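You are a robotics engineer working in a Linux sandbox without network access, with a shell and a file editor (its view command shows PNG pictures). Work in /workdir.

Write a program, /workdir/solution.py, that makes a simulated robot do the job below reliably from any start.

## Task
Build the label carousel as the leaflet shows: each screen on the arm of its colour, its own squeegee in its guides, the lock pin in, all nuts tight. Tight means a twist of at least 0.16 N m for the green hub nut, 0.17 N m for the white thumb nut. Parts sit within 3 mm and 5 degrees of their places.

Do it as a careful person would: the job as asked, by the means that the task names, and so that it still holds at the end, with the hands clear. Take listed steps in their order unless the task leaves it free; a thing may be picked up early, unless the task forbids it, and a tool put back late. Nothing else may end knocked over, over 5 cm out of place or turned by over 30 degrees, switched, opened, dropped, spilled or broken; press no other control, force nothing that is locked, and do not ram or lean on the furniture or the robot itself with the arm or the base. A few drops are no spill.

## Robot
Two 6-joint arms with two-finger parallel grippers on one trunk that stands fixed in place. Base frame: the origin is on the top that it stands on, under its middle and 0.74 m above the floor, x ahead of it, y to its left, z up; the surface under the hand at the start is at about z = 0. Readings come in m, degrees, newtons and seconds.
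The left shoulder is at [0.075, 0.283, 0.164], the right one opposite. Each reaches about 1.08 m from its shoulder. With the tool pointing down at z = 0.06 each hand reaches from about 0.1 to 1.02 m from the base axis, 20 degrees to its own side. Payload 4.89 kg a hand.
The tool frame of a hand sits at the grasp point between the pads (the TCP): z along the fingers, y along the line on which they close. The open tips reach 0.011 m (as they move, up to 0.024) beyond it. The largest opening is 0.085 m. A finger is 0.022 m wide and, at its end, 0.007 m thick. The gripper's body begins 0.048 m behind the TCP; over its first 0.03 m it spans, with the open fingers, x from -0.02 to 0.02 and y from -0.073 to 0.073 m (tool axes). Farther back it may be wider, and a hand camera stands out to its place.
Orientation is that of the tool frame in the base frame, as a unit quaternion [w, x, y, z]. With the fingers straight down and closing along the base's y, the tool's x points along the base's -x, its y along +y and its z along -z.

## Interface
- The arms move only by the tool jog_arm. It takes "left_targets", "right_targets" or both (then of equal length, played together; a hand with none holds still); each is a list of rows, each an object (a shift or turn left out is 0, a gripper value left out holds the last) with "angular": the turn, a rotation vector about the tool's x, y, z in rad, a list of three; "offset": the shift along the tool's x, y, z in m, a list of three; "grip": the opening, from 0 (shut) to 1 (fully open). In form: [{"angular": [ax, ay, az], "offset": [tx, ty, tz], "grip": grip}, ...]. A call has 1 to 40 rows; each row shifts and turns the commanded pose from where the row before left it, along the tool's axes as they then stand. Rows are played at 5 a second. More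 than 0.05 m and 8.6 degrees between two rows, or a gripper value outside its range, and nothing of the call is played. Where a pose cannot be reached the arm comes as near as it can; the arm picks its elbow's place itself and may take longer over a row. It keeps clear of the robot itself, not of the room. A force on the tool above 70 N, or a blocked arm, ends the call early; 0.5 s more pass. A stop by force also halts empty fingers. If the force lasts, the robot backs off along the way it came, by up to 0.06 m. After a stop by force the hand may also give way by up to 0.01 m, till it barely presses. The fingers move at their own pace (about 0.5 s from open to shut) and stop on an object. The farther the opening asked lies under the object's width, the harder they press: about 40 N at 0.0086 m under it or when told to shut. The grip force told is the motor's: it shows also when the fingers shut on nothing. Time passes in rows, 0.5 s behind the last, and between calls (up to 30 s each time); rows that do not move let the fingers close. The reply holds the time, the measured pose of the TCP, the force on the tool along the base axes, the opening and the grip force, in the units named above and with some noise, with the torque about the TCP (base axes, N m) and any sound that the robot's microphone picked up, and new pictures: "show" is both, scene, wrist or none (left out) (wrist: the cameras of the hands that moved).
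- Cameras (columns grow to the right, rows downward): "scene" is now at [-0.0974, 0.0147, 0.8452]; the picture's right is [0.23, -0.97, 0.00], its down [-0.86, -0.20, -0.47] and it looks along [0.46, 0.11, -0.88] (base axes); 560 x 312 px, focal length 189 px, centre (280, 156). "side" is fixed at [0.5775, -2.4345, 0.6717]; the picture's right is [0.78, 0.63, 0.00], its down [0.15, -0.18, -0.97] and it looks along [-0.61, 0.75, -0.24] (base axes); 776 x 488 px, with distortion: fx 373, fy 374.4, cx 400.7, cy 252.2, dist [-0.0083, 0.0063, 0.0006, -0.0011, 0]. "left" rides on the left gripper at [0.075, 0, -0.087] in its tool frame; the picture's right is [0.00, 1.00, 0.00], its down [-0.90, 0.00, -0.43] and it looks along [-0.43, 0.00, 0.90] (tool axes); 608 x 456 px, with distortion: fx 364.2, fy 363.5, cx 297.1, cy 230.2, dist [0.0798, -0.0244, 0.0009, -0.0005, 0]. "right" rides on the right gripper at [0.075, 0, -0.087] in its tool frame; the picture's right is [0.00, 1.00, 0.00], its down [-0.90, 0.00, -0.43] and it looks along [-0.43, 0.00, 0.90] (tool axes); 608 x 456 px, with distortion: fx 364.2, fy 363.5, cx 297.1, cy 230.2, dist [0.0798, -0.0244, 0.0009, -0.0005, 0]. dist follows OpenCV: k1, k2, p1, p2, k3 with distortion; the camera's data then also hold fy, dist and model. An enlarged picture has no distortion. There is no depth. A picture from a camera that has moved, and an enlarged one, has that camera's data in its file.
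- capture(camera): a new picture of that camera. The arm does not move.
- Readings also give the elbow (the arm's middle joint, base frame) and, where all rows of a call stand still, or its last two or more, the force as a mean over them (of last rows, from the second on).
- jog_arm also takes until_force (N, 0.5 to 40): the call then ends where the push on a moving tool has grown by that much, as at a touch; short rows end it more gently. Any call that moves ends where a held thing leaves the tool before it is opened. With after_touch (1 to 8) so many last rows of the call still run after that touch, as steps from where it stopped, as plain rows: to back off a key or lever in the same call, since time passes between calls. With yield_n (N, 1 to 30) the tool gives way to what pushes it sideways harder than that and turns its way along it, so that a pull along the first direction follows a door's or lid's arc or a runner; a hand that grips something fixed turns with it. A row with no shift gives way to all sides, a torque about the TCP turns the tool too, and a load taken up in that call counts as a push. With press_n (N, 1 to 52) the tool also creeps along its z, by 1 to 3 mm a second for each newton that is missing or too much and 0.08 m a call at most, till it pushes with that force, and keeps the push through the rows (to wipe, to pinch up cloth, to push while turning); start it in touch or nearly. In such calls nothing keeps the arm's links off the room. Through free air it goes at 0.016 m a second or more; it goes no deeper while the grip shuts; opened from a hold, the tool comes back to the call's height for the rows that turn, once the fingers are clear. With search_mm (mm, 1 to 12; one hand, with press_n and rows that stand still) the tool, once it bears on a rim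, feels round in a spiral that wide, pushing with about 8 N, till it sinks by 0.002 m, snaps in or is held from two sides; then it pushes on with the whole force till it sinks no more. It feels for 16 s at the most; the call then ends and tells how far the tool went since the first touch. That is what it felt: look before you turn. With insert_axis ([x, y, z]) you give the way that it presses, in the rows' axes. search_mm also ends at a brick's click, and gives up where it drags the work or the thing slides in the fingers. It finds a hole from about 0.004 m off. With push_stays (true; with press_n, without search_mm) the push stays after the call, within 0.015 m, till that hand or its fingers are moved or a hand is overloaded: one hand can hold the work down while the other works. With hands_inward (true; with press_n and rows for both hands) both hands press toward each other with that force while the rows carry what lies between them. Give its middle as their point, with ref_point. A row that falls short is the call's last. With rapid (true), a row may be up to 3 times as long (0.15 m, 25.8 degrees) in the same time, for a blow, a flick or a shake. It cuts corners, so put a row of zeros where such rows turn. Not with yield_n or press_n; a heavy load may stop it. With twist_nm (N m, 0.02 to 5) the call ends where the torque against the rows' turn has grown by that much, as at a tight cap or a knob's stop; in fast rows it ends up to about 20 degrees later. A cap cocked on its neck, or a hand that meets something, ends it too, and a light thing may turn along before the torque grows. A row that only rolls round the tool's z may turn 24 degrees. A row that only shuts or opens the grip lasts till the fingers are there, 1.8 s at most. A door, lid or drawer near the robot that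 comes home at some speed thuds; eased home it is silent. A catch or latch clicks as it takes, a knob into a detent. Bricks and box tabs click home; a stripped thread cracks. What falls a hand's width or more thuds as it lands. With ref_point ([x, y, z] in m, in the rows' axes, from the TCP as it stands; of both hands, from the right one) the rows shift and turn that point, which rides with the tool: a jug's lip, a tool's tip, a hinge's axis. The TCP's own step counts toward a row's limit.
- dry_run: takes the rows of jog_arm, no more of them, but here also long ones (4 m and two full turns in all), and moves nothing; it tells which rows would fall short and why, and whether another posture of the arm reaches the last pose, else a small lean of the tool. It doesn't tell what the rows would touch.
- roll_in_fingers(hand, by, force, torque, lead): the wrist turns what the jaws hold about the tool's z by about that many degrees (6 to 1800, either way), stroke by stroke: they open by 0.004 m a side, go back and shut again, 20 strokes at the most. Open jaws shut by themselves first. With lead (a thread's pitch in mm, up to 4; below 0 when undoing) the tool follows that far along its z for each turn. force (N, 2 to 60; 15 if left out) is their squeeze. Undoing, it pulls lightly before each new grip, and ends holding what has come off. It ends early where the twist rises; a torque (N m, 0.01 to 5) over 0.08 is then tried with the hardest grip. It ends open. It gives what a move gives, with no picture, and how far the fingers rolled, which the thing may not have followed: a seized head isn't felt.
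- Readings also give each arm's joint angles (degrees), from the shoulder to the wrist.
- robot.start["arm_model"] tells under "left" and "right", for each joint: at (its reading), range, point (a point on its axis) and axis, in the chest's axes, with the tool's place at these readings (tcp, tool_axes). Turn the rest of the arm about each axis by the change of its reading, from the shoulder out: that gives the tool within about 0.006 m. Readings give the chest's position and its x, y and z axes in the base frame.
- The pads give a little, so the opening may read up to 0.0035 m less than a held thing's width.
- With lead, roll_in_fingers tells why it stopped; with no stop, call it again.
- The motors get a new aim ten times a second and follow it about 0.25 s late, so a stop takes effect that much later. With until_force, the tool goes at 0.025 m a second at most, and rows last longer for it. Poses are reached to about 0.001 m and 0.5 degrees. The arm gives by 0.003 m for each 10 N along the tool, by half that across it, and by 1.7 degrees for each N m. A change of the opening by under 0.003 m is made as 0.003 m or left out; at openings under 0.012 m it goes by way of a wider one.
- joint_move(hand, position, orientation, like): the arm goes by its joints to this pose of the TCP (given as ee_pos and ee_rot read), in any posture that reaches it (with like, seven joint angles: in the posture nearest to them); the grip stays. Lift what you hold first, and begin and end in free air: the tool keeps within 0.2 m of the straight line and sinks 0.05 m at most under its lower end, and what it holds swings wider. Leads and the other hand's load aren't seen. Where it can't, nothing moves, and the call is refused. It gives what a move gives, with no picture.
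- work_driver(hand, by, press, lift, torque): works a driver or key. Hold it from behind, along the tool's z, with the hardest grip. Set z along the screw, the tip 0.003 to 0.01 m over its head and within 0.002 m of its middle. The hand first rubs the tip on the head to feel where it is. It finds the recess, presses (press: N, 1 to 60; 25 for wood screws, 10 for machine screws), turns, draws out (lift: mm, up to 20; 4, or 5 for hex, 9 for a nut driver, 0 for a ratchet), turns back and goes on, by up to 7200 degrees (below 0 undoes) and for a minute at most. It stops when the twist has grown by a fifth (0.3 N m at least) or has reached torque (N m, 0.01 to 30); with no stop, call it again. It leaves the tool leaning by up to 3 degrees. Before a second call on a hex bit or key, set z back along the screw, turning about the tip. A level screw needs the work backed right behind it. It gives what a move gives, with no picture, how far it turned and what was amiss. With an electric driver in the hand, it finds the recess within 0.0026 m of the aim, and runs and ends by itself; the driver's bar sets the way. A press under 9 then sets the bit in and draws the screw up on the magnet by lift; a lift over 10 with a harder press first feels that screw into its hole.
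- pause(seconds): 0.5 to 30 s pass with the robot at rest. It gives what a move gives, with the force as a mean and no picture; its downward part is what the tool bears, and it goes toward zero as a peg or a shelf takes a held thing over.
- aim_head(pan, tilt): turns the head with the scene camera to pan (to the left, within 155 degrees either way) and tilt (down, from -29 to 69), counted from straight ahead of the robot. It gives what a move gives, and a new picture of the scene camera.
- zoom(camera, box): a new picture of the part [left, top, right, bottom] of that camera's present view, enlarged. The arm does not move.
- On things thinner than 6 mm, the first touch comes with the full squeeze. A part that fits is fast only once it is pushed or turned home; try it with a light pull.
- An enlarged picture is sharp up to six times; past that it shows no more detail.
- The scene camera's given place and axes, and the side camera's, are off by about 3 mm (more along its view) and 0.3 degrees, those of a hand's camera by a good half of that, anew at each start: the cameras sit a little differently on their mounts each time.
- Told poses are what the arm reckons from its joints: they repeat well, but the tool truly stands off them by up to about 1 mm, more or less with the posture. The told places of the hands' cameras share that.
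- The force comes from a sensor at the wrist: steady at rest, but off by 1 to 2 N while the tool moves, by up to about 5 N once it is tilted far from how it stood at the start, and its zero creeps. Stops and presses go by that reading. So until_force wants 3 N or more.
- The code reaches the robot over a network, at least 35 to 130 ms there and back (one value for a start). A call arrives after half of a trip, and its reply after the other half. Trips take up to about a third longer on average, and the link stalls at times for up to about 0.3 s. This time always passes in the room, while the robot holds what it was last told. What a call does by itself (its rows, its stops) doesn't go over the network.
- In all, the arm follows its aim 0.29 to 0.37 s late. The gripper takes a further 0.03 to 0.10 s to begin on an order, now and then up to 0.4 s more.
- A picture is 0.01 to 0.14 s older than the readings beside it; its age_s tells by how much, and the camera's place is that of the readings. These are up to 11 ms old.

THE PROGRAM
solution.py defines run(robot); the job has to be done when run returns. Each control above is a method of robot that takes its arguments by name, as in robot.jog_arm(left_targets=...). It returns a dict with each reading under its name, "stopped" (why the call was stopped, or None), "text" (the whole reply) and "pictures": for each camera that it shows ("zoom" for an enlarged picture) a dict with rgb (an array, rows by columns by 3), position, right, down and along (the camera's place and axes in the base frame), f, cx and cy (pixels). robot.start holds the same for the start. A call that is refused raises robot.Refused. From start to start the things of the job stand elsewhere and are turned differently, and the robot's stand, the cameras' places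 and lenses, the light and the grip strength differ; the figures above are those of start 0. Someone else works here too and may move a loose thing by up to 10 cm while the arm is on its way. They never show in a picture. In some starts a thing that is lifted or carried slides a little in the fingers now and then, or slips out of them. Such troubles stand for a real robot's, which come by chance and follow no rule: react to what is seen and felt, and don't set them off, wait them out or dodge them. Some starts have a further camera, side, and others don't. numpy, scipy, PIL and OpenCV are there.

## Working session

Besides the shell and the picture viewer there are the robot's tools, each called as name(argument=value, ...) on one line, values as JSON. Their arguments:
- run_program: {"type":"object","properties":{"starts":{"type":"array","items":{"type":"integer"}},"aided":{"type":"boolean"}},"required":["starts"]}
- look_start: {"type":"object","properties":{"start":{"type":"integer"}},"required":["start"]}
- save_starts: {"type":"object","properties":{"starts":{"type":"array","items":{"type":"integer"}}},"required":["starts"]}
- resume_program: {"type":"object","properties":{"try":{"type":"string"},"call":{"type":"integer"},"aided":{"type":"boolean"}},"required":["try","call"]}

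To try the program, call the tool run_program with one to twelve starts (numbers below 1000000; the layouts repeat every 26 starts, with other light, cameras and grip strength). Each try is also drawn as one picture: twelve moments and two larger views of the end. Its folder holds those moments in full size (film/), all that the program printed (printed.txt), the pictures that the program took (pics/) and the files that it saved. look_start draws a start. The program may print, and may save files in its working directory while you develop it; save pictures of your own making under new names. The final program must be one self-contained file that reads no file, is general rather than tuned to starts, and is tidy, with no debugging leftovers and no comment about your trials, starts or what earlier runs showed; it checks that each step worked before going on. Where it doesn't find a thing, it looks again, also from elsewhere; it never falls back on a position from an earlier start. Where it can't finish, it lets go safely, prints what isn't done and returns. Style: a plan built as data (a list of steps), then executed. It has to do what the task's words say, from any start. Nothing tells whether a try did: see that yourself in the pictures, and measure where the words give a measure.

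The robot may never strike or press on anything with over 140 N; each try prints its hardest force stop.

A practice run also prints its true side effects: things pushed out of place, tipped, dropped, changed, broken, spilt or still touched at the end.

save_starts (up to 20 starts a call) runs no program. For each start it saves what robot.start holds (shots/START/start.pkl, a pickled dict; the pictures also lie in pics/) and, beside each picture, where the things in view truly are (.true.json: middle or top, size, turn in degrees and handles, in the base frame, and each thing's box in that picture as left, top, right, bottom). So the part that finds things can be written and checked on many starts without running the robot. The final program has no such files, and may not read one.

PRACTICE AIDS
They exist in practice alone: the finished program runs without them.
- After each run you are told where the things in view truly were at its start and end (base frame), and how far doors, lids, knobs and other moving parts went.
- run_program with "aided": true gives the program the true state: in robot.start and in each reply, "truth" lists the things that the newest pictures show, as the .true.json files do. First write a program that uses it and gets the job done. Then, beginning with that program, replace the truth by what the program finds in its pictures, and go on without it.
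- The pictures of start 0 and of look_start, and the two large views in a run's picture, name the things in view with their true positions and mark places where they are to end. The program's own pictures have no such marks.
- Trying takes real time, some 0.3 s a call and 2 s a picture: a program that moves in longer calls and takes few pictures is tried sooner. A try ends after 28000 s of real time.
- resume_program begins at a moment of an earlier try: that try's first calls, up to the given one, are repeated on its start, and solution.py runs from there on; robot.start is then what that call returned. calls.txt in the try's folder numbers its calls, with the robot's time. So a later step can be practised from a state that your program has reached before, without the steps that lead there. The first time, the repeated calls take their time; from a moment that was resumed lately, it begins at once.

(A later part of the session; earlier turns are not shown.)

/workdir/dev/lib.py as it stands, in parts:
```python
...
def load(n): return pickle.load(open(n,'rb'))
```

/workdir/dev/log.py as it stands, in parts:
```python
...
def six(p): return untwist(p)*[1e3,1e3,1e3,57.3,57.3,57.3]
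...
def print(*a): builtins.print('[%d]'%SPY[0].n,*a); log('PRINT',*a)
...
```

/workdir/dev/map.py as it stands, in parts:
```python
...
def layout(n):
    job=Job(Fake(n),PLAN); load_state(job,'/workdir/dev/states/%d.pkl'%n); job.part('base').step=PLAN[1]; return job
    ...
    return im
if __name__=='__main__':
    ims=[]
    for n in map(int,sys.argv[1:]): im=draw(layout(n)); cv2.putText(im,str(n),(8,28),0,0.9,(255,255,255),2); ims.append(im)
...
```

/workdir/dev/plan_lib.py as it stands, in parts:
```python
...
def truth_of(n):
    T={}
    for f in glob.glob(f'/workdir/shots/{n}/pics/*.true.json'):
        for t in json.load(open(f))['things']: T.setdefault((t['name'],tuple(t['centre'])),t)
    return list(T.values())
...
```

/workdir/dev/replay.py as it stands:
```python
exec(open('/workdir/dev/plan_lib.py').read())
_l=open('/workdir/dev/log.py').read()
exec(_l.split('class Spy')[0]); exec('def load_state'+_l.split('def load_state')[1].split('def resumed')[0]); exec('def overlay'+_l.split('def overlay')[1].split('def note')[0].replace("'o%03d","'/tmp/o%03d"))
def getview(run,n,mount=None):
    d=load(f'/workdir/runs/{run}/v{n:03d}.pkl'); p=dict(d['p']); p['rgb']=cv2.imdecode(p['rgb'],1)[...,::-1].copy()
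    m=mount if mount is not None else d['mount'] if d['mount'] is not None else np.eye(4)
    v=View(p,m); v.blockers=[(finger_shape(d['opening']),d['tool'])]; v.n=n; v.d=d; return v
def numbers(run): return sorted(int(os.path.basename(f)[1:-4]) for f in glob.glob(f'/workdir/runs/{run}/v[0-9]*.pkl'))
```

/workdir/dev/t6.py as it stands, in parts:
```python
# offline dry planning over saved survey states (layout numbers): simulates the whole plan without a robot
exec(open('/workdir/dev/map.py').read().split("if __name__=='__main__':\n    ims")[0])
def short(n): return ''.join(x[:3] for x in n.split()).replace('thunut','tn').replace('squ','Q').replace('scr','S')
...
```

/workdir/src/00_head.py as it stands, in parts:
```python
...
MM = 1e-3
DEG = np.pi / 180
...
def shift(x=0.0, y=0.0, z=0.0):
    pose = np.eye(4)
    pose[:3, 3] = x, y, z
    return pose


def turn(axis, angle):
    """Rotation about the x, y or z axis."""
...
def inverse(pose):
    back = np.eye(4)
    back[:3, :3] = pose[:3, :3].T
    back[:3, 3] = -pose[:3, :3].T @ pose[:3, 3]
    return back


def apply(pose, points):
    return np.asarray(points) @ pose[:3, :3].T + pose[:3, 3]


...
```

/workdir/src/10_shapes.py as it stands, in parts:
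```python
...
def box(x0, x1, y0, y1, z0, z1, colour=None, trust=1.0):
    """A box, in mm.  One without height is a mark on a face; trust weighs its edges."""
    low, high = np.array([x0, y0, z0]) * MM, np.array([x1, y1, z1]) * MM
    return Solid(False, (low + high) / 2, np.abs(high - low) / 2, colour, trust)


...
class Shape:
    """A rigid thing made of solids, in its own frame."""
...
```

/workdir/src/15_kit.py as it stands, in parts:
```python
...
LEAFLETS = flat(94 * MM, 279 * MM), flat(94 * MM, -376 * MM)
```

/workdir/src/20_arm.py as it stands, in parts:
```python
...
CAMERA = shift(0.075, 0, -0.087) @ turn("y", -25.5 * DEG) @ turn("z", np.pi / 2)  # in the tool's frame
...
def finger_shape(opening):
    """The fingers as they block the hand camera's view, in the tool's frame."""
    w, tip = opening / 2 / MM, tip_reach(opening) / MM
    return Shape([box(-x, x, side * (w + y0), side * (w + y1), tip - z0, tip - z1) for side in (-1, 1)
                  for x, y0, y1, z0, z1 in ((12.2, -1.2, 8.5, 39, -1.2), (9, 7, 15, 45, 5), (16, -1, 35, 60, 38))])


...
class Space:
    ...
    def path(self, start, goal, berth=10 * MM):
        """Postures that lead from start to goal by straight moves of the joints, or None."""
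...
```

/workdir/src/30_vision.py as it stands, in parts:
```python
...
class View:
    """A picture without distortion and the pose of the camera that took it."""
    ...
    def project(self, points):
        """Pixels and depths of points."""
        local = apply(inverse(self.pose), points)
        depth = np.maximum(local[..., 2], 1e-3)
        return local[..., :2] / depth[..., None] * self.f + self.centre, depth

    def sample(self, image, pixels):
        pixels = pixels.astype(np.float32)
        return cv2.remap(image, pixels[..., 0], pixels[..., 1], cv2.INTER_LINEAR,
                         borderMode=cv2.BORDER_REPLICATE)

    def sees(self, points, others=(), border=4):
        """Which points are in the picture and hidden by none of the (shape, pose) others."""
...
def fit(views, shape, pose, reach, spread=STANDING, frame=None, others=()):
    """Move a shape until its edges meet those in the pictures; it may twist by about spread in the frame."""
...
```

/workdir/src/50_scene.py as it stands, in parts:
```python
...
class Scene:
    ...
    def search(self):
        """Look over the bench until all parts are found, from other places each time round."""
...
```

View /tmp/m.png

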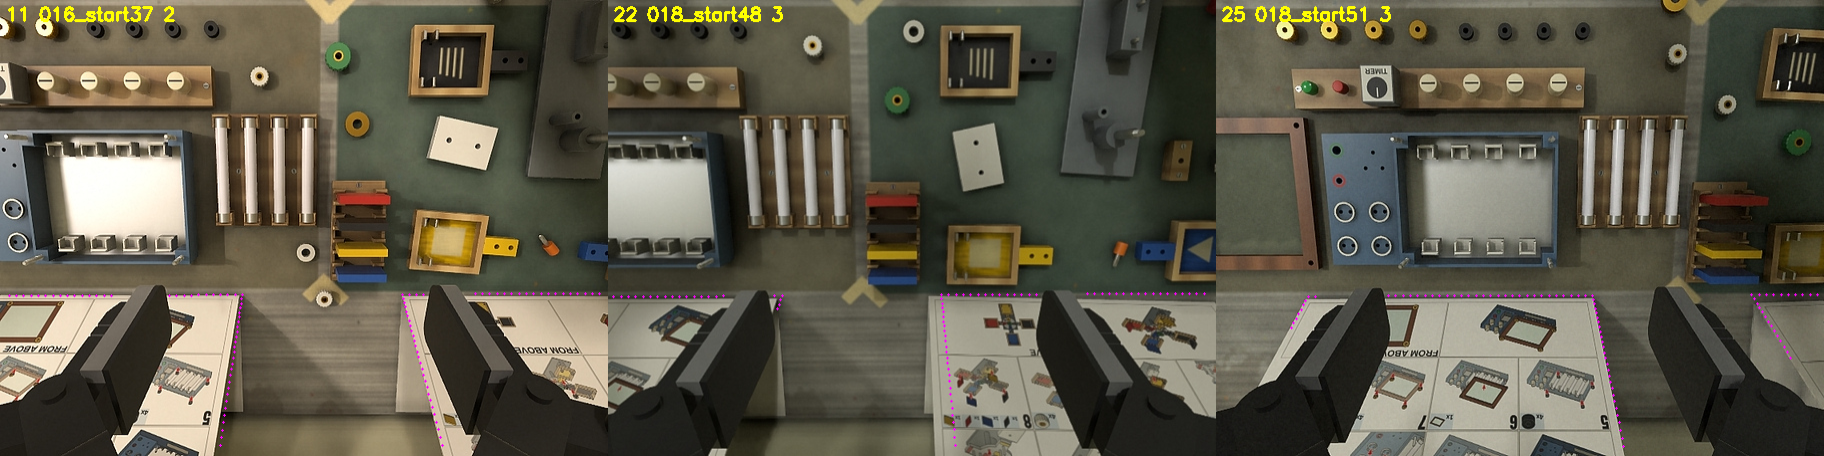

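```bash
cd /workdir && cat > /tmp/leaf.py <<'E'
exec(open('/workdir/dev/map.py').read().split("if __name__=='__main__':\n    ims")[0])
import json
runs=[os.path.basename(r) for r in sorted(glob.glob('/workdir/runs/01[068]_*'))]
def views(run):
    for f in sorted(glob.glob(f'/workdir/runs/{run}/pics/*_zoom.json')):
        d=json.load(open(f))
        if d.get('f',1e9)>420: continue
        d['rgb']=cv2.imread(f[:-5]+'.png')[...,::-1].copy()
        yield os.path.basename(f)[:3],View(d)
    for k in numbers(run):
        try: v=getview(run,k)
        except Exception: continue
        if v.f<420: yield k,v
ims={}
for run in runs:
    n=int(run.split('start')[1])%26
    job=layout(n); P0=job.room@LEAFLETS[0]
    pts=apply(P0,np.vstack([np.linspace([0,-0.21,0],[0.1,-0.21,0.17],20),np.linspace([0,-0.25,0],[0,0.25,0],30),np.linspace([0,0.21,0],[0.1,0.21,0.17],20)]))
    vs=list(views(run))
    if not vs: print(run,'none'); continue
    k,v=max(vs,key=lambda kv:kv[1].sees(pts).sum()); im=np.ascontiguousarray(v.rgb[...,::-1])
    for at in LEAFLETS:
        P0=job.room@at
        c=[[0,-0.21,0],[0.152,-0.21,0.265],[0.152,0.21,0.265],[0,0.21,0],[0,-0.21,0]]
        pts=apply(P0,np.vstack([np.linspace(a,b,40) for a,b in zip(c,c[1:])]))
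        for q,s in zip(v.project(pts)[0],v.sees(pts)):
            if s: cv2.circle(im,tuple(int(x) for x in q),2,(255,0,255),-1)
    cv2.putText(im,'%d %s'%(n,k),(5,30),0,1,(0,255,255),2); ims[n]=cv2.resize(im,(380,285),interpolation=cv2.INTER_AREA)
ims=[ims[k] for k in sorted(ims)]
while len(ims)%5: ims.append(ims[0]*0)
cv2.imwrite('/tmp/m.png',np.vstack([np.hstack(ims[i:i+5]) for i in range(0,len(ims),5)]))
E
python /tmp/leaf.py; cat runs/010_start18/pics/002_zoom.json
```

```text
{"position": [0.4012, 0.0004, 0.5222], "right": [-0.0009, 1.0, 0.0027], "down": [0.9832, 0.0005, 0.1823], "along": [0.1823, 0.0028, -0.9832], "f": 371.8, "cx": 300.1, "cy": 229.6, "age_s": 0.044}
```

View /tmp/m.png

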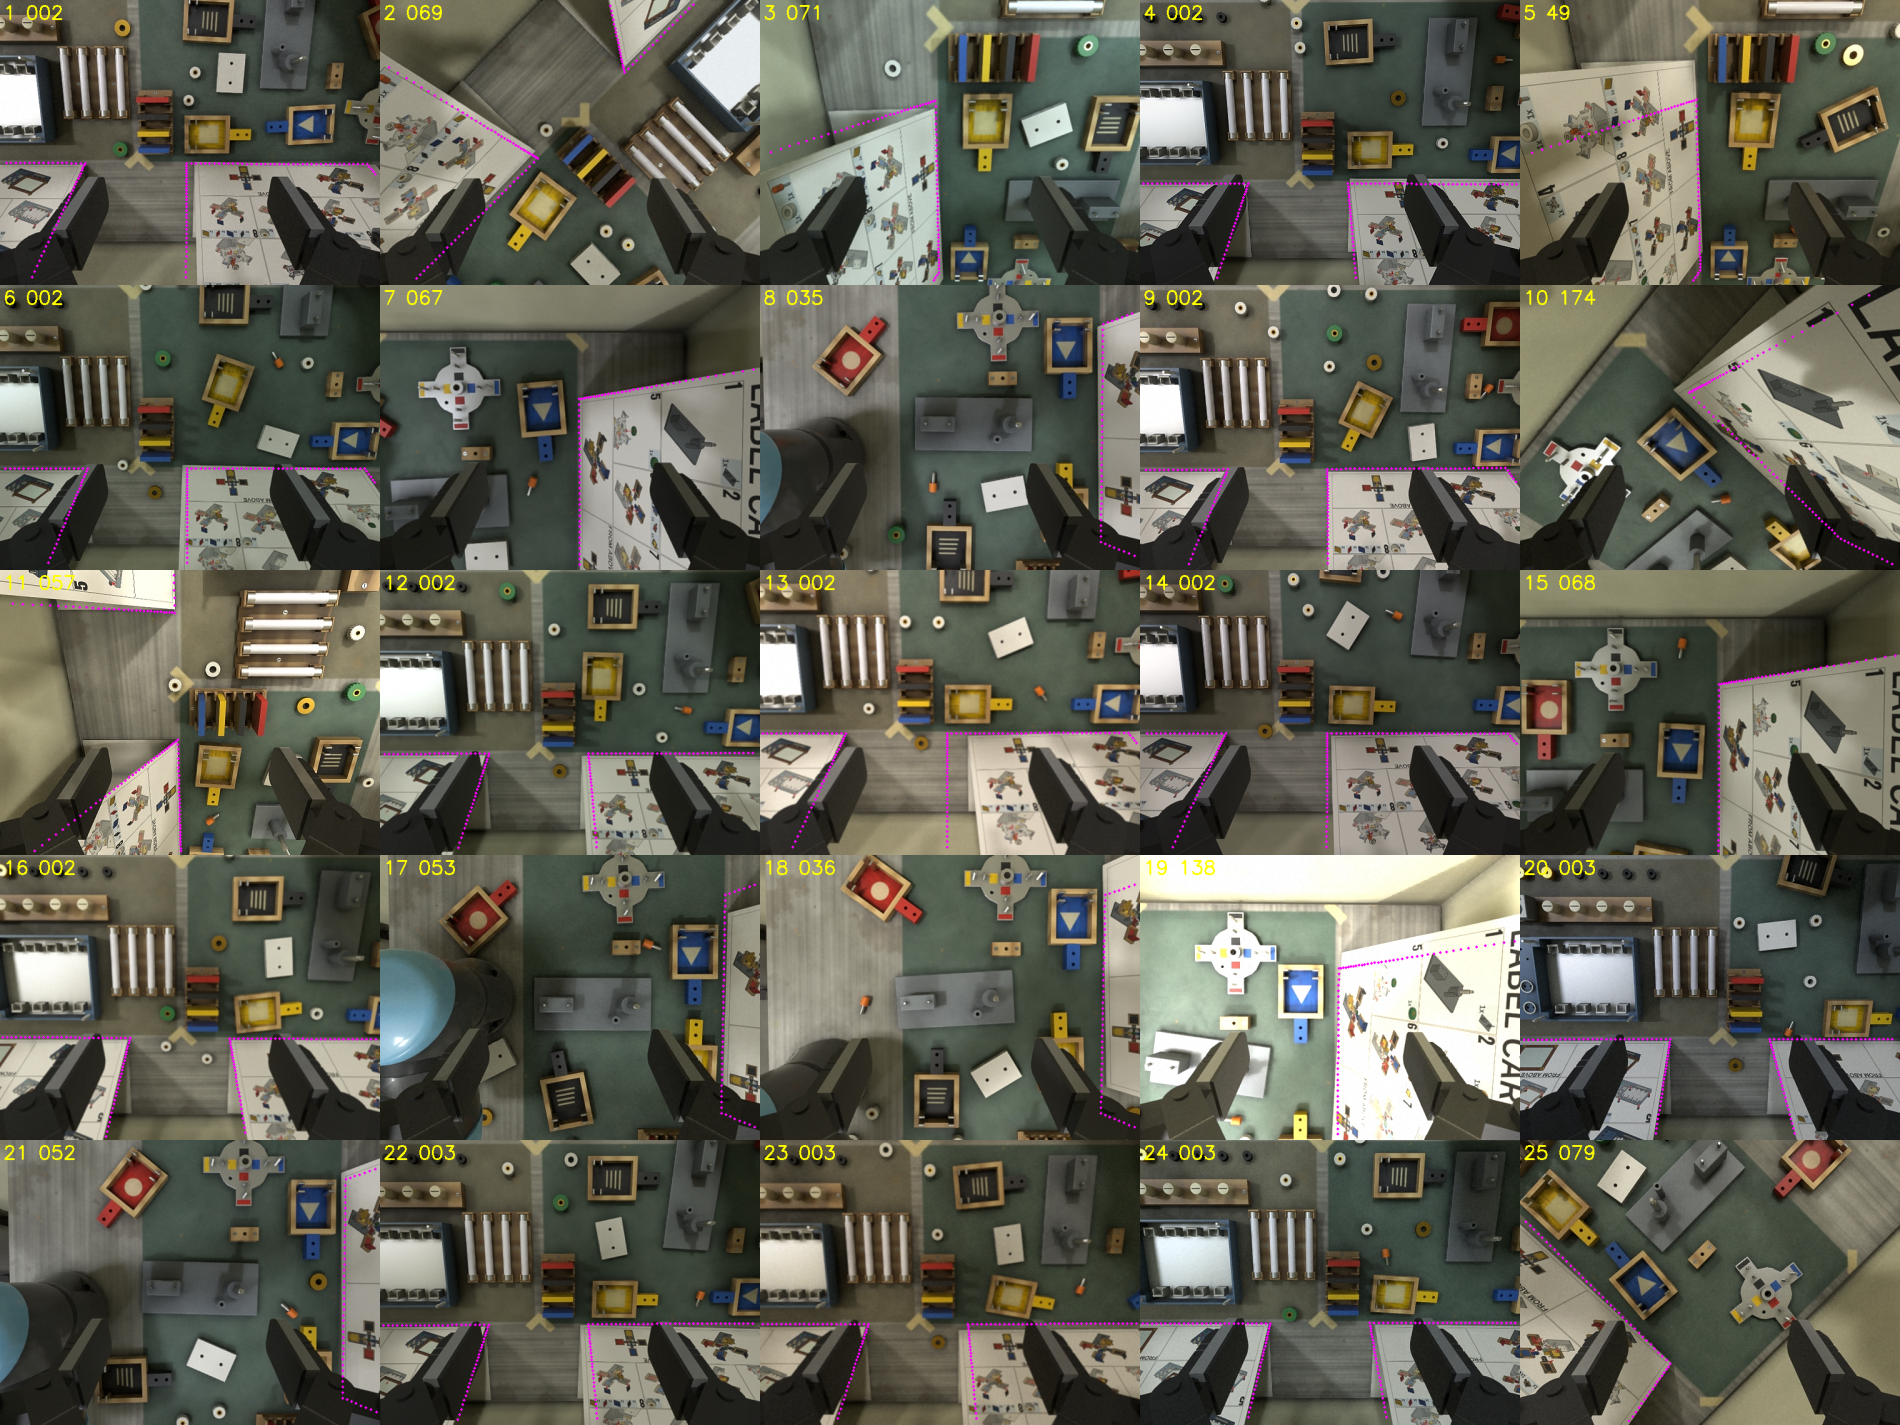

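```bash
cd /workdir
cat > /tmp/leaf2.py <<'E'
exec(open('/tmp/leaf.py').read().split('ims={}')[0])
PAGE=Shape([box(0,300,-210,210,-1,0,"white")],4*MM)
SLOPE=turn("y",-60*DEG)
def page_contrast(view,pose):
    inside,outside=(view.sample(view.tone,view.project(apply(pose,[[[x,y,0] for x in np.arange(0.01,0.12,0.005) for y in ys]]))[0]) for ys in ((-0.205,-0.2,-0.195),(-0.215,-0.225,-0.235)))
    return np.median(inside)-np.median(outside)
ims=[]
for run in runs:
    n=int(run.split('start')[1])%26
    job=layout(n); vs=list(views(run))
    if not vs: continue
    k,v=vs[0]; v.blockers=[(finger_shape(0.085),v.told@inverse(CAMERA))]
    stand=job.room@LEAFLETS[0]; t=time.time()
    spread=np.array([10*MM,10*MM,1*MM,0.2*DEG,0.2*DEG,1.5*DEG])
    fits=[fit([v],PAGE,stand@shift(y=y)@SLOPE,12*MM,spread,stand@shift(y=y)) for y in np.arange(-0.08,0.09,0.015)]
    sc=[f.score*page_contrast(v,f.pose) for f in fits]; f=fits[int(np.argmax(sc))]
    P1=inverse(job.room)@f.pose@inverse(SLOPE)
    T=truth_of(n); o=job.room[:2,3]
    print(n,k,'room y %.0f'%(o[1]*1e3),six(P1).round(1),'score %.2f n %.0f'%(f.score,f.count),np.round(sc,2),[((np.array(t['centre'][:2])-o)*1000).round().tolist()+[t['yaw']] for t in T if 'leaflet' in t['name']],'%.1fs'%(time.time()-t))
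E
python /tmp/leaf2.py
```

```text
1 002 room y -69 [ 91.5 304.1  -0.   -0.1  -0.   -0.7] score 0.97 n 182 [-0.01 -0.    0.01 -0.   -0.01 -0.01  0.16  0.16  0.01 -0.01 -0.02 -0.01] [[190.0, 294.0, -91.0]] 0.3s
13 002 room y -69 [ 93.2 325.7  -0.    0.    0.    1.6] score 0.95 n 169 [-0.01 -0.02 -0.    0.01 -0.   -0.01 -0.    0.07  0.16  0.16  0.01 -0.01] [] 0.3s
14 002 room y -69 [ 94.7 287.1  -0.    0.    0.    1.1] score 0.96 n 184 [-0.   -0.    0.   -0.   -0.01  0.11  0.17  0.16 -0.01 -0.01 -0.02  0.  ] [[191.0, 287.0, -89.0]] 0.4s
17 002 room y 131 [ 94.5 291.5   0.    0.    0.   -0.7] score 0.86 n 59 [-0.01  0.04  0.04  0.01 -0.28  0.1   0.12  0.1   0.01 -0.1  -0.01  0.03] [] 0.2s
18 002 room y 280 [ 97.7 349.4   0.   -0.   -0.    0.4] score 0.92 n 23 [-0.19  0.05  0.01 -0.    0.01  0.01  0.03 -0.01  0.07  0.07  0.09  0.01] [] 0.3s
19 002 room y 281 [ 90.2 322.2  -0.1   0.    0.   -0.9] score 0.91 n 41 [-0.16  0.03  0.05  0.01  0.04  0.02 -0.02  0.06  0.06  0.07  0.02  0.01] [] 0.2s
2 002 room y 181 [ 96.  274.    0.   -0.   -0.    1.4] score 0.99 n 40 [-0.13 -0.14 -0.05 -0.01 -0.01  0.21  0.2  -0.19  0.18  0.2   0.03 -0.11] [] 0.2s
4 002 room y -20 [ 87.9 283.1  -0.   -0.   -0.   -0.2] score 0.94 n 146 [-0.01 -0.    0.    0.    0.07  0.13  0.16  0.07 -0.01 -0.01 -0.01  0.  ] [[181.0, 283.0, -90.0]] 0.3s
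6 002 room y -69 [ 88.3 267.1  -0.3  -0.    0.   -1.2] score 0.95 n 171 [-0.01 -0.    0.01  0.    0.17  0.17  0.17  0.   -0.01 -0.01 -0.   -0.11] [] 0.3s
8 002 room y 181 [ 87.9 259.   -0.   -0.   -0.    0.7] score 0.99 n 47 [-0.1  -0.13 -0.02 -0.    0.23  0.04 -0.18  0.2   0.1   0.03  0.02  0.02] [] 0.2s
3 002 room y -19 [ 92.2 302.1  -0.   -0.   -0.    1.7] score 0.98 n 144 [-0.01  0.   -0.   -0.   -0.    0.1   0.14  0.16 -0.   -0.   -0.01 -0.01] [] 0.4s
5 002 room y -19 [ 90.1 212.4  -0.   -0.    0.    1.3] score 0.91 n 161 [ 0.09  0.17  0.17  0.01  0.   -0.01 -0.01 -0.03 -0.02  0.    0.03  0.01] [] 0.3s
7 002 room y 82 [ 96.1 283.2  -0.    0.    0.    0.1] score 0.97 n 121 [-0.    0.    0.   -0.    0.02  0.15  0.15  0.11 -0.42 -0.22 -0.01  0.  ] [] 0.2s
9 002 room y -69 [ 97.3 278.4  -0.3   0.    0.    0.9] score 0.76 n 127 [-0.   -0.    0.    0.   -0.01  0.14  0.14 -0.   -0.   -0.01 -0.01 -0.01] [] 0.3s
10 002 room y 181 [ 84.8 298.8   0.   -0.   -0.   -0.3] score 0.99 n 49 [-0.15 -0.02 -0.01  0.2   0.21 -0.15  0.27  0.27  0.27  0.01 -0.   -0.01] [] 0.3s
11 002 room y 81 [ 97.4 364.    0.    0.   -0.   -0.2] score 1.00 n 47 [-0.    0.   -0.    0.    0.02  0.12 -0.17 -0.37 -0.04 -0.01  0.18  0.2 ] [] 0.2s
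12 002 room y -20 [100.2 262.2   0.   -0.   -0.   -0.5] score 0.95 n 147 [-0.01 -0.    0.01  0.13  0.17  0.14  0.01 -0.   -0.01 -0.01 -0.   -0.03] [[196.0, 263.0, -90.0]] 0.3s
15 002 room y 81 [ 97.  364.    0.   -0.    0.    0.3] score 0.98 n 45 [-0.01  0.    0.01  0.01  0.03  0.13  0.14 -0.37 -0.4  -0.01 -0.    0.22] [] 0.2s
16 002 room y 31 [ 95.8 280.2  -0.    0.    0.    0.3] score 0.99 n 137 [-0.01  0.   -0.01  0.    0.03  0.16  0.16  0.02 -0.   -0.01 -0.3  -0.36] [[192.0, 279.0, -90.0]] 0.3s
20 003 room y 80 [ 98.1 281.7   0.    0.    0.   -0.1] score 0.97 n 123 [-0.    0.01  0.   -0.    0.04  0.14  0.14 -0.3  -0.24 -0.01 -0.    0.12] [] 0.3s
21 003 room y 181 [ 94.  317.7  -0.   -0.    0.    0.6] score 0.87 n 43 [-0.05 -0.11 -0.02 -0.01 -0.    0.2  -0.07 -0.19  0.24  0.07  0.01  0.  ] [] 0.3s
22 003 room y -19 [ 93.1 257.4  -0.    0.1   0.    0.5] score 0.73 n 116 [-0.01  0.   -0.    0.1   0.13  0.13  0.   -0.01 -0.01 -0.01 -0.02 -0.05] [] 0.3s
23 003 room y -19 [ 92.1 254.9  -0.   -0.   -0.    0. ] score 0.87 n 140 [-0.02 -0.01  0.02  0.17  0.17  0.15 -0.   -0.01 -0.03 -0.02 -0.11 -0.  ] [] 0.3s
24 003 room y 32 [ 99.1 289.4   0.    0.    0.   -0.8] score 0.98 n 135 [-0.    0.    0.   -0.    0.01  0.04  0.16  0.1   0.   -0.   -0.06 -0.42] [] 0.4s
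25 003 room y 281 [ 93.6 221.1  -0.    0.   -0.   -0.9] score 0.56 n 35 [-0.19 -0.    0.07  0.05  0.04  0.03  0.01 -0.   -0.01 -0.    0.01  0.  ] [] 0.2s
```

```bash
cd /workdir && cp -r src /tmp/src_before6 && grep -h "check.*OK" runs/01[68]*/log.txt runs/01[1-5]*/log.txt | python -c "
import sys,re,collections
import numpy as np
D=collections.defaultdict(list)
for l in sys.stdin:
    m=re.search(r'check (.*?) \(.*score (\S+) n (\S+) col (\S+)',l); D[m[1].split()[-1] if 'scr' in m[1] or 'squ' in m[1] else m[1]].append([float(x) for x in m.groups()[1:]])
for k,v in D.items():
    v=np.array(v); print(k,len(v),'score',np.sort(v[:,0])[:5],np.median(v[:,0]),'col',np.sort(v[:,2])[-4:],'n',np.sort(v[:,1])[:3])
"; grep -h "held\|host\|placed\|lower\|spin\|roll" runs/015_start0/log.txt | cut -c1-200 | head -120
```

```text
screen 68 score [0.83 0.85 0.87 0.87 0.88] 0.93 col [0.8  0.8  0.84 0.84] n [203. 238. 254.]
hub nut 17 score [0.76 0.92 0.92 0.93 0.93] 0.93 col [0.88 0.89 1.1  1.31] n [ 17. 155. 156.]
bearing ring 17 score [0.93 0.94 0.96 0.96 0.96] 0.97 col [0.45 0.47 0.53 0.58] n [ 52.  94. 144.]
base 16 score [0.76 0.77 0.77 0.77 0.77] 0.79 col [0.36 0.38 0.38 0.67] n [291. 292. 292.]
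platen 17 score [0.78 0.92 0.95 0.96 0.96] 0.98 col [0.53 0.63 0.78 0.92] n [229. 238. 258.]
rotor 17 score [0.78 0.81 0.82 0.83 0.84] 0.88 col [0.57 0.62 0.68 0.78] n [200. 230. 234.]
thumb nut 67 score [0.64 0.69 0.71 0.93 0.93] 0.96 col [1.4  1.45 1.48 1.69] n [29. 55. 87.]
collar 17 score [0.63 0.94 0.95 0.95 0.96] 0.98 col [0.53 0.56 0.65 0.7 ] n [ 40. 108. 128.]
lock pin 12 score [0.72 0.75 0.77 0.77 0.8 ] 0.845 col [0.65 0.83 0.89 0.96] n [67. 71. 71.]
squeegee 6 score [0.94 0.96 0.96 0.97 0.97] 0.965 col [0.34 0.44 0.58 0.68] n [103. 104. 104.]
[255 t580 c1]   lower off [0.4  0.51 4.06] F [-2.1 -1.6 14.5] M [0.04 0.08 0.03] open 0.0
[256 t582 c1]   lower off [ 0.6   0.91 -0.84] F [-4.9 -5.3 30.4] M [-0.14  0.27  0.02] open 0.0
[260 t586 c2]   placed lock pin score 0.80 n 78 (373.8 233.6 62.9 yaw -119.6 lean 0.4) target (374.4 234.0 62.0 yaw -179.4 lean 0.0)
[273 t612 c6]   held score 0.95 n 309 change in tool [-0.08  0.89  0.4  -0.02 -0.11  0.16] opening 24.1
[273 t612 c7]   host rotor score 0.85 n 299 (399.7 259.3 54.0 yaw -179.9 lean 1.1) change [-0.05  0.48  0.17 -0.91  0.6  -0.44] 2 views
[276 t617 c7]   lower off [ 0.09  0.15 23.78] F [ 0.  -0.8 -0.8] M [ 0.11 -0.04  0.01] open 24.1
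[278 t621 c7]   lower off [ 0.09  0.05 -0.42] F [-0.9 -0.4  2.6] M [ 0.15 -0.09  0.02] open 24.1
[281 t624 c7]   placed yellow screen score 0.92 n 330 (400.1 259.1 62.7 yaw -179.7 lean 1.6) target (399.7 259.3 62.0 yaw -179.9 lean 0.0)
[294 t655 c13]   held score 0.97 n 315 change in tool [-0.12  0.69 -0.03  0.09 -0.13 -0.22] opening 24.1
[294 t655 c13]   host rotor score 0.85 n 267 (399.7 259.1 53.6 yaw -179.9 lean 1.3) change [-0.02  0.15 -0.31  0.05  0.32  0.01] 2 views
[296 t660 c13]   lower off [ 0.16 -0.15 -0.63] F [-0.2 -0.4  0.7] M [ 0.13 -0.03  0.02] open 24.1
[299 t664 c14]   placed red screen score 0.92 n 327 (400.2 259.5 66.0 yaw -89.6 lean 4.3) target (399.7 259.1 62.0 yaw -89.9 lean 0.0)
[311 t686 c17]   held score 0.96 n 191 change in tool [-0.14  0.18  0.29 -0.01  0.08 -0.05] opening 24.1
[311 t686 c18]   host rotor score 0.89 n 317 (400.3 259.5 54.0 yaw -179.6 lean 1.2) change [-0.61 -0.39  0.39 -0.09 -0.21  0.22] 2 views
[313 t692 c18]   lower off [-0.23  0.21 -0.05] F [-0.6 -0.8  4.2] M [-0.05  0.09  0.03] open 24.1
[316 t696 c19]   placed blue screen score 0.94 n 336 (399.8 259.4 66.1 yaw 0.6 lean 3.2) target (400.3 259.5 62.0 yaw 0.4 lean 0.0)
[329 t724 c21]   held score 0.95 n 306 change in tool [-0.34 -0.08 -0.2  -0.03 -0.07  0.19] opening 24.1
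[329 t724 c21]   host rotor score 0.91 n 243 (400.4 259.2 53.8 yaw -179.3 lean 1.0) change [-0.07  0.33 -0.25 -0.15 -0.41  0.37] 2 views
[331 t729 c21]   lower off [0.1  0.36 0.1 ] F [-0.7 -1.4  4.3] M [ 0.12 -0.05  0.  ] open 24.1
[334 t732 c22]   placed black screen score 0.91 n 325 (400.3 259.1 65.8 yaw 90.3 lean 2.8) target (400.4 259.2 62.0 yaw 90.7 lean 0.0)
[346 t760 c29]   held score 0.96 n 120 change in tool [0.26 0.08 0.14 0.01 0.35 0.  ] opening 23.5
[346 t760 c29]   host yellow screen score 0.89 n 414 (400.0 259.3 64.1 yaw -179.5 lean 2.1) change [ 0.71 -0.35  1.4   0.03  0.5  -0.43] 2 views
[348 t764 c29]   lower off [-0.19  0.11  5.64] F [-0.7 -1.4  1.5] M [ 0.19 -0.12  0.01] open 23.5
[349 t766 c29] spin 168.5 None [ 0.02 -0.03  0.04] [-1.1  0.   0.3]
[354 t778 c29] spin 330.0 None [0.14 0.09 0.04] [-1.7  0.6  0.3]
[359 t790 c29] spin 330.0 None [ 0.1  -0.03  0.03] [-0.5 -0.5  3.1]
[364 t802 c29] spin 330.2 None [ 0.01 -0.12  0.03] [-1.2 -0.1  0.3]
[369 t814 c29] spin 329.69999999999993 None [0.13 0.05 0.02] [ 0.3 -0.8  1.1]
[374 t823 c29] spin 109.29144770501044 None [ 0.02 -0.05  0.01] [-0.5  0.   0.1]
[378 t875 c29]      > roll_in_fingers {'hand': 'right', 'by': 720, 'lead': 1.0, 'torque': 0.25} fingers rolled: 560.0 | strokes: 6 | stopped: the twist at the wrist rose to the torque asked for
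[380 t877 c29]   placed thumb nut score 0.95 n 129 (340.1 260.8 78.4 yaw -179.5 lean 0.5) target (340.0 258.8 78.0 yaw -179.5 lean 0.0)
[392 t904 c35]   held score 0.96 n 119 change in tool [0.02 0.44 0.01 0.02 0.24 0.02] opening 22.8
[392 t904 c35]   host red screen score 0.83 n 416 (401.4 259.4 66.3 yaw -93.1 lean 3.5) change [ 0.46  1.26  0.37 -0.08 -0.81 -3.59] 2 views
[395 t909 c36]   lower off [0.5  0.07 5.68] F [ 0.1 -2.1  5.7] M [0.13 0.11 0.06] open 22.4
[396 t911 c36] spin 156.29999999999998 None [-0.2   0.02  0.03] [-1.  -4.5  5.9]
[401 t924 c36] spin 329.49999999999994 None [ 0.07 -0.02  0.03] [-0.6 -4.2  4.4]
[406 t936 c36] spin 330.2 None [0.12 0.05 0.02] [ 0.4 -0.9  0.8]
[411 t948 c36] spin 330.2 None [ 0.16 -0.08  0.04] [-1.  -1.7  4.2]
[416 t960 c36] spin 329.8 None [ 0.27 -0.01  0.03] [ 0.  -1.9  1.6]
[421 t970 c36] spin 136.47334746712897 None [ 0.02 -0.12  0.02] [-0.4 -3.6  1.4]
[425 t1021 c36]      > roll_in_fingers {'hand': 'right', 'by': 720, 'lead': 1.0, 'torque': 0.25} fingers rolled: 560.0 | strokes: 6 | stopped: the twist at the wrist rose to the torque asked for
[427 t1023 c36]   placed thumb nut score 0.96 n 130 (399.8 199.4 77.8 yaw -93.1 lean 0.4) target (398.2 199.5 78.0 yaw -93.1 lean 0.0)
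[440 t1048 c40]   held score 0.96 n 121 change in tool [-0.28 -0.23  0.01 -0.01  0.37 -0.03] opening 24.1
[440 t1048 c41]   host blue screen score 0.91 n 602 (399.2 259.2 66.3 yaw 0.3 lean 3.3) change [-1.21  0.17  0.12 -1.05  0.22  3.28] 2 views
[443 t1054 c41]   lower off [0.93 0.36 5.59] F [-1.5  0.3  1.8] M [-0.08 -0.18  0.01] open 24.1
[444 t1056 c41] spin 175.79999999999998 None [ 0.03 -0.2   0.03] [-3.8 -2.2 -0.1]
[449 t1069 c41] spin 329.49999999999994 None [-0.03 -0.13  0.01] [-0.9 -0.3  2.9]
[454 t1081 c41] spin 329.8 None [ 0.09 -0.05 -0.03] [-0.4 -1.   3.7]
[459 t1093 c41] spin 329.69999999999993 None [ 0.02 -0.14  0.02] [-0.7 -1.7  3.7]
[464 t1104 c41] spin 330.0 None [-0.01 -0.16  0.02] [-1.  -0.6  3.7]
[469 t1114 c42] spin 84.2690457006423 None [ 0.05 -0.12  0.01] [-0.2 -0.8  0.4]
[473 t1166 c42]      > roll_in_fingers {'hand': 'right', 'by': 720, 'lead': 1.0, 'torque': 0.25} fingers rolled: 586.0 | strokes: 6 | stopped: the twist at the wrist rose to the torque asked for
[475 t1168 c42]   placed thumb nut score 0.96 n 130 (459.6 259.6 78.1 yaw 0.3 lean 0.3) target (459.2 259.5 78.0 yaw 0.3 lean 0.0)
[488 t1193 c44]   held score 0.97 n 122 change in tool [ 0.12  0.13  0.17  0.    0.33 -0.  ] opening 24.1
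[488 t1193 c46]   host black screen score 0.87 n 505 (401.3 259.0 66.0 yaw 92.3 lean 3.3) change [-0.27 -1.8   0.17  0.16  0.52  2.68] 2 views
[491 t1199 c46]   lower off [-0.12  0.58  5.52] F [-0.6 -1.5  1.2] M [ 0.17 -0.1   0.01] open 24.1
[492 t1202 c46] spin 171.4 None [ 0.03 -0.2   0.02] [-0.8 -1.6  2. ]
[497 t1214 c46] spin 330.2 None [-0.02 -0.11  0.03] [-0.7  0.3  3.5]
[502 t1225 c46] spin 330.3 None [ 0.04 -0.26  0.03] [-1.5 -0.5  3.1]
[507 t1237 c46] spin 330.09999999999997 None [ 0.11 -0.07  0.03] [-0.3 -1.   2.5]
[512 t1249 c46] spin 330.09999999999997 None [ 0.22 -0.11  0.02] [-0.5 -1.7  1. ]
[517 t1258 c46] spin 61.73951821739845 None [ 0.21 -0.13  0.02] [-0.5  1.8  1. ]
[521 t1311 c46]      > roll_in_fingers {'hand': 'right', 'by': 720, 'lead': 1.0, 'torque': 0.25} fingers rolled: 612.0 | strokes: 6 | stopped: the twist at the wrist rose to the torque asked for
[523 t1313 c46]   placed thumb nut score 0.96 n 130 (400.3 319.3 78.1 yaw 92.3 lean 0.4) target (399.0 318.9 78.0 yaw 92.3 lean 0.0)
[536 t1336 c47]   held score 0.87 n 76 change in tool [ 0.18 -0.15 -0.3  -0.06  0.53 -0.19] opening 9.9
[536 t1336 c51]   host yellow screen score 0.68 n 385 (400.8 249.9 65.9 yaw 179.7 lean 2.2) change [ 1.46  8.89  1.86  0.09  0.11 -3.16] 2 views
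[538 t1344 c51]   lower off [-0.32  0.67 11.36] F [-0.9 -1.2  2.8] M [ 0.14 -0.1   0.01] open 9.9
[540 t1346 c51]   lower off [-0.32  1.07 10.96] F [-1.  -0.5  2.4] M [ 0.13 -0.13  0.05] open 9.9
[542 t1365 c51]   lower off [-1.52  2.67  7.16] F [-0.7 -0.6  1.2] M [ 0.16 -0.1   0.  ] open 9.9
[544 t1368 c51]   lower off [-1.22  3.97  6.16] F [-1.4 -0.5  2.8] M [ 0.16 -0.19  0.01] open 9.9
[561 t1398 c53]   held score 0.90 n 78 change in tool [ 0.41  0.5  -0.29  0.37  0.23  0.17] opening 9.9
[561 t1398 c53]   host yellow screen score 0.91 n 269 (400.3 258.9 64.8 yaw -178.9 lean 1.8) change [ 0.6  -9.01 -1.    0.12 -0.41  1.36] 1 views
[564 t1404 c53]   lower off [ 0.1   0.06 14.01] F [-1.3 -0.9 -0.4] M [ 0.13 -0.18 -0.01] open 9.9
[566 t1406 c53]   lower off [0.4  0.16 2.01] F [-1.4 -0.4  0.5] M [ 0.05 -0.2   0.  ] open 9.9
[569 t1409 c53]   placed yellow squeegee score 0.99 n 117 (241.9 255.5 64.8 yaw 1.3 lean 1.5) target (239.8 255.9 63.0 yaw -178.9 lean 0.0)
[579 t1429 c54]   held score 0.83 n 70 change in tool [ 0.16  0.09 -0.5  -0.04  0.44 -0.1 ] opening 9.9
[579 t1429 c56]   host red screen score 0.76 n 177 (400.6 260.3 67.0 yaw -90.1 lean 3.4) change [-0.85  0.23  0.61 -0.07 -0.03 -1.24] 1 views
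[582 t1436 c56]   lower off [0.08 0.32 2.12] F [-1.2 -1.2  0.4] M [ 0.16 -0.17  0.01] open 9.9
[585 t1440 c56]   placed red squeegee score 0.94 n 145 (398.8 99.4 65.8 yaw -90.1 lean 1.7) target (400.2 99.8 63.0 yaw -90.1 lean 0.0)
[595 t1459 c57]   held score 0.94 n 80 change in tool [ 0.15  0.26 -0.4   0.03  0.3   0.08] opening 9.9
[595 t1459 c59]   host blue screen score 0.79 n 201 (398.8 258.4 66.8 yaw 2.8 lean 3.2) change [-0.77 -1.44  0.43 -0.05 -0.07  2.85] 1 views
[598 t1466 c59]   lower off [-0.01  0.07  1.23] F [-0.2 -1.5  0.7] M [ 0.2  -0.04  0.01] open 9.9
[601 t1470 c59]   placed blue squeegee score 0.94 n 146 (560.5 264.0 66.1 yaw 2.6 lean 2.2) target (559.1 266.1 63.0 yaw 2.8 lean 0.0)
[612 t1498 c60]   held score 0.81 n 71 change in tool [ 0.18  0.28 -0.65  0.01  0.06  0.14] opening 9.9
[612 t1498 c61]   host black screen score 0.63 n 201 (399.3 259.4 67.8 yaw 91.1 lean 3.4) change [ 0.84 -0.17  1.84  0.23  0.09 -0.97] 1 views
[615 t1505 c61]   lower off [ 0.68  0.1  13.86] F [ 0.1 -0.6 -0.3] M [ 0.08 -0.06  0.07] open 9.9
[617 t1508 c61]   lower off [-0.22  0.1   1.86] F [ 0.3 -0.9  0.1] M [0.12 0.03 0.08] open 9.9
[620 t1511 c62]   placed black squeegee score 0.96 n 145 (395.9 420.1 65.5 yaw -88.9 lean 0.5) target (396.2 419.9 63.0 yaw 91.1 lean 0.0)
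```

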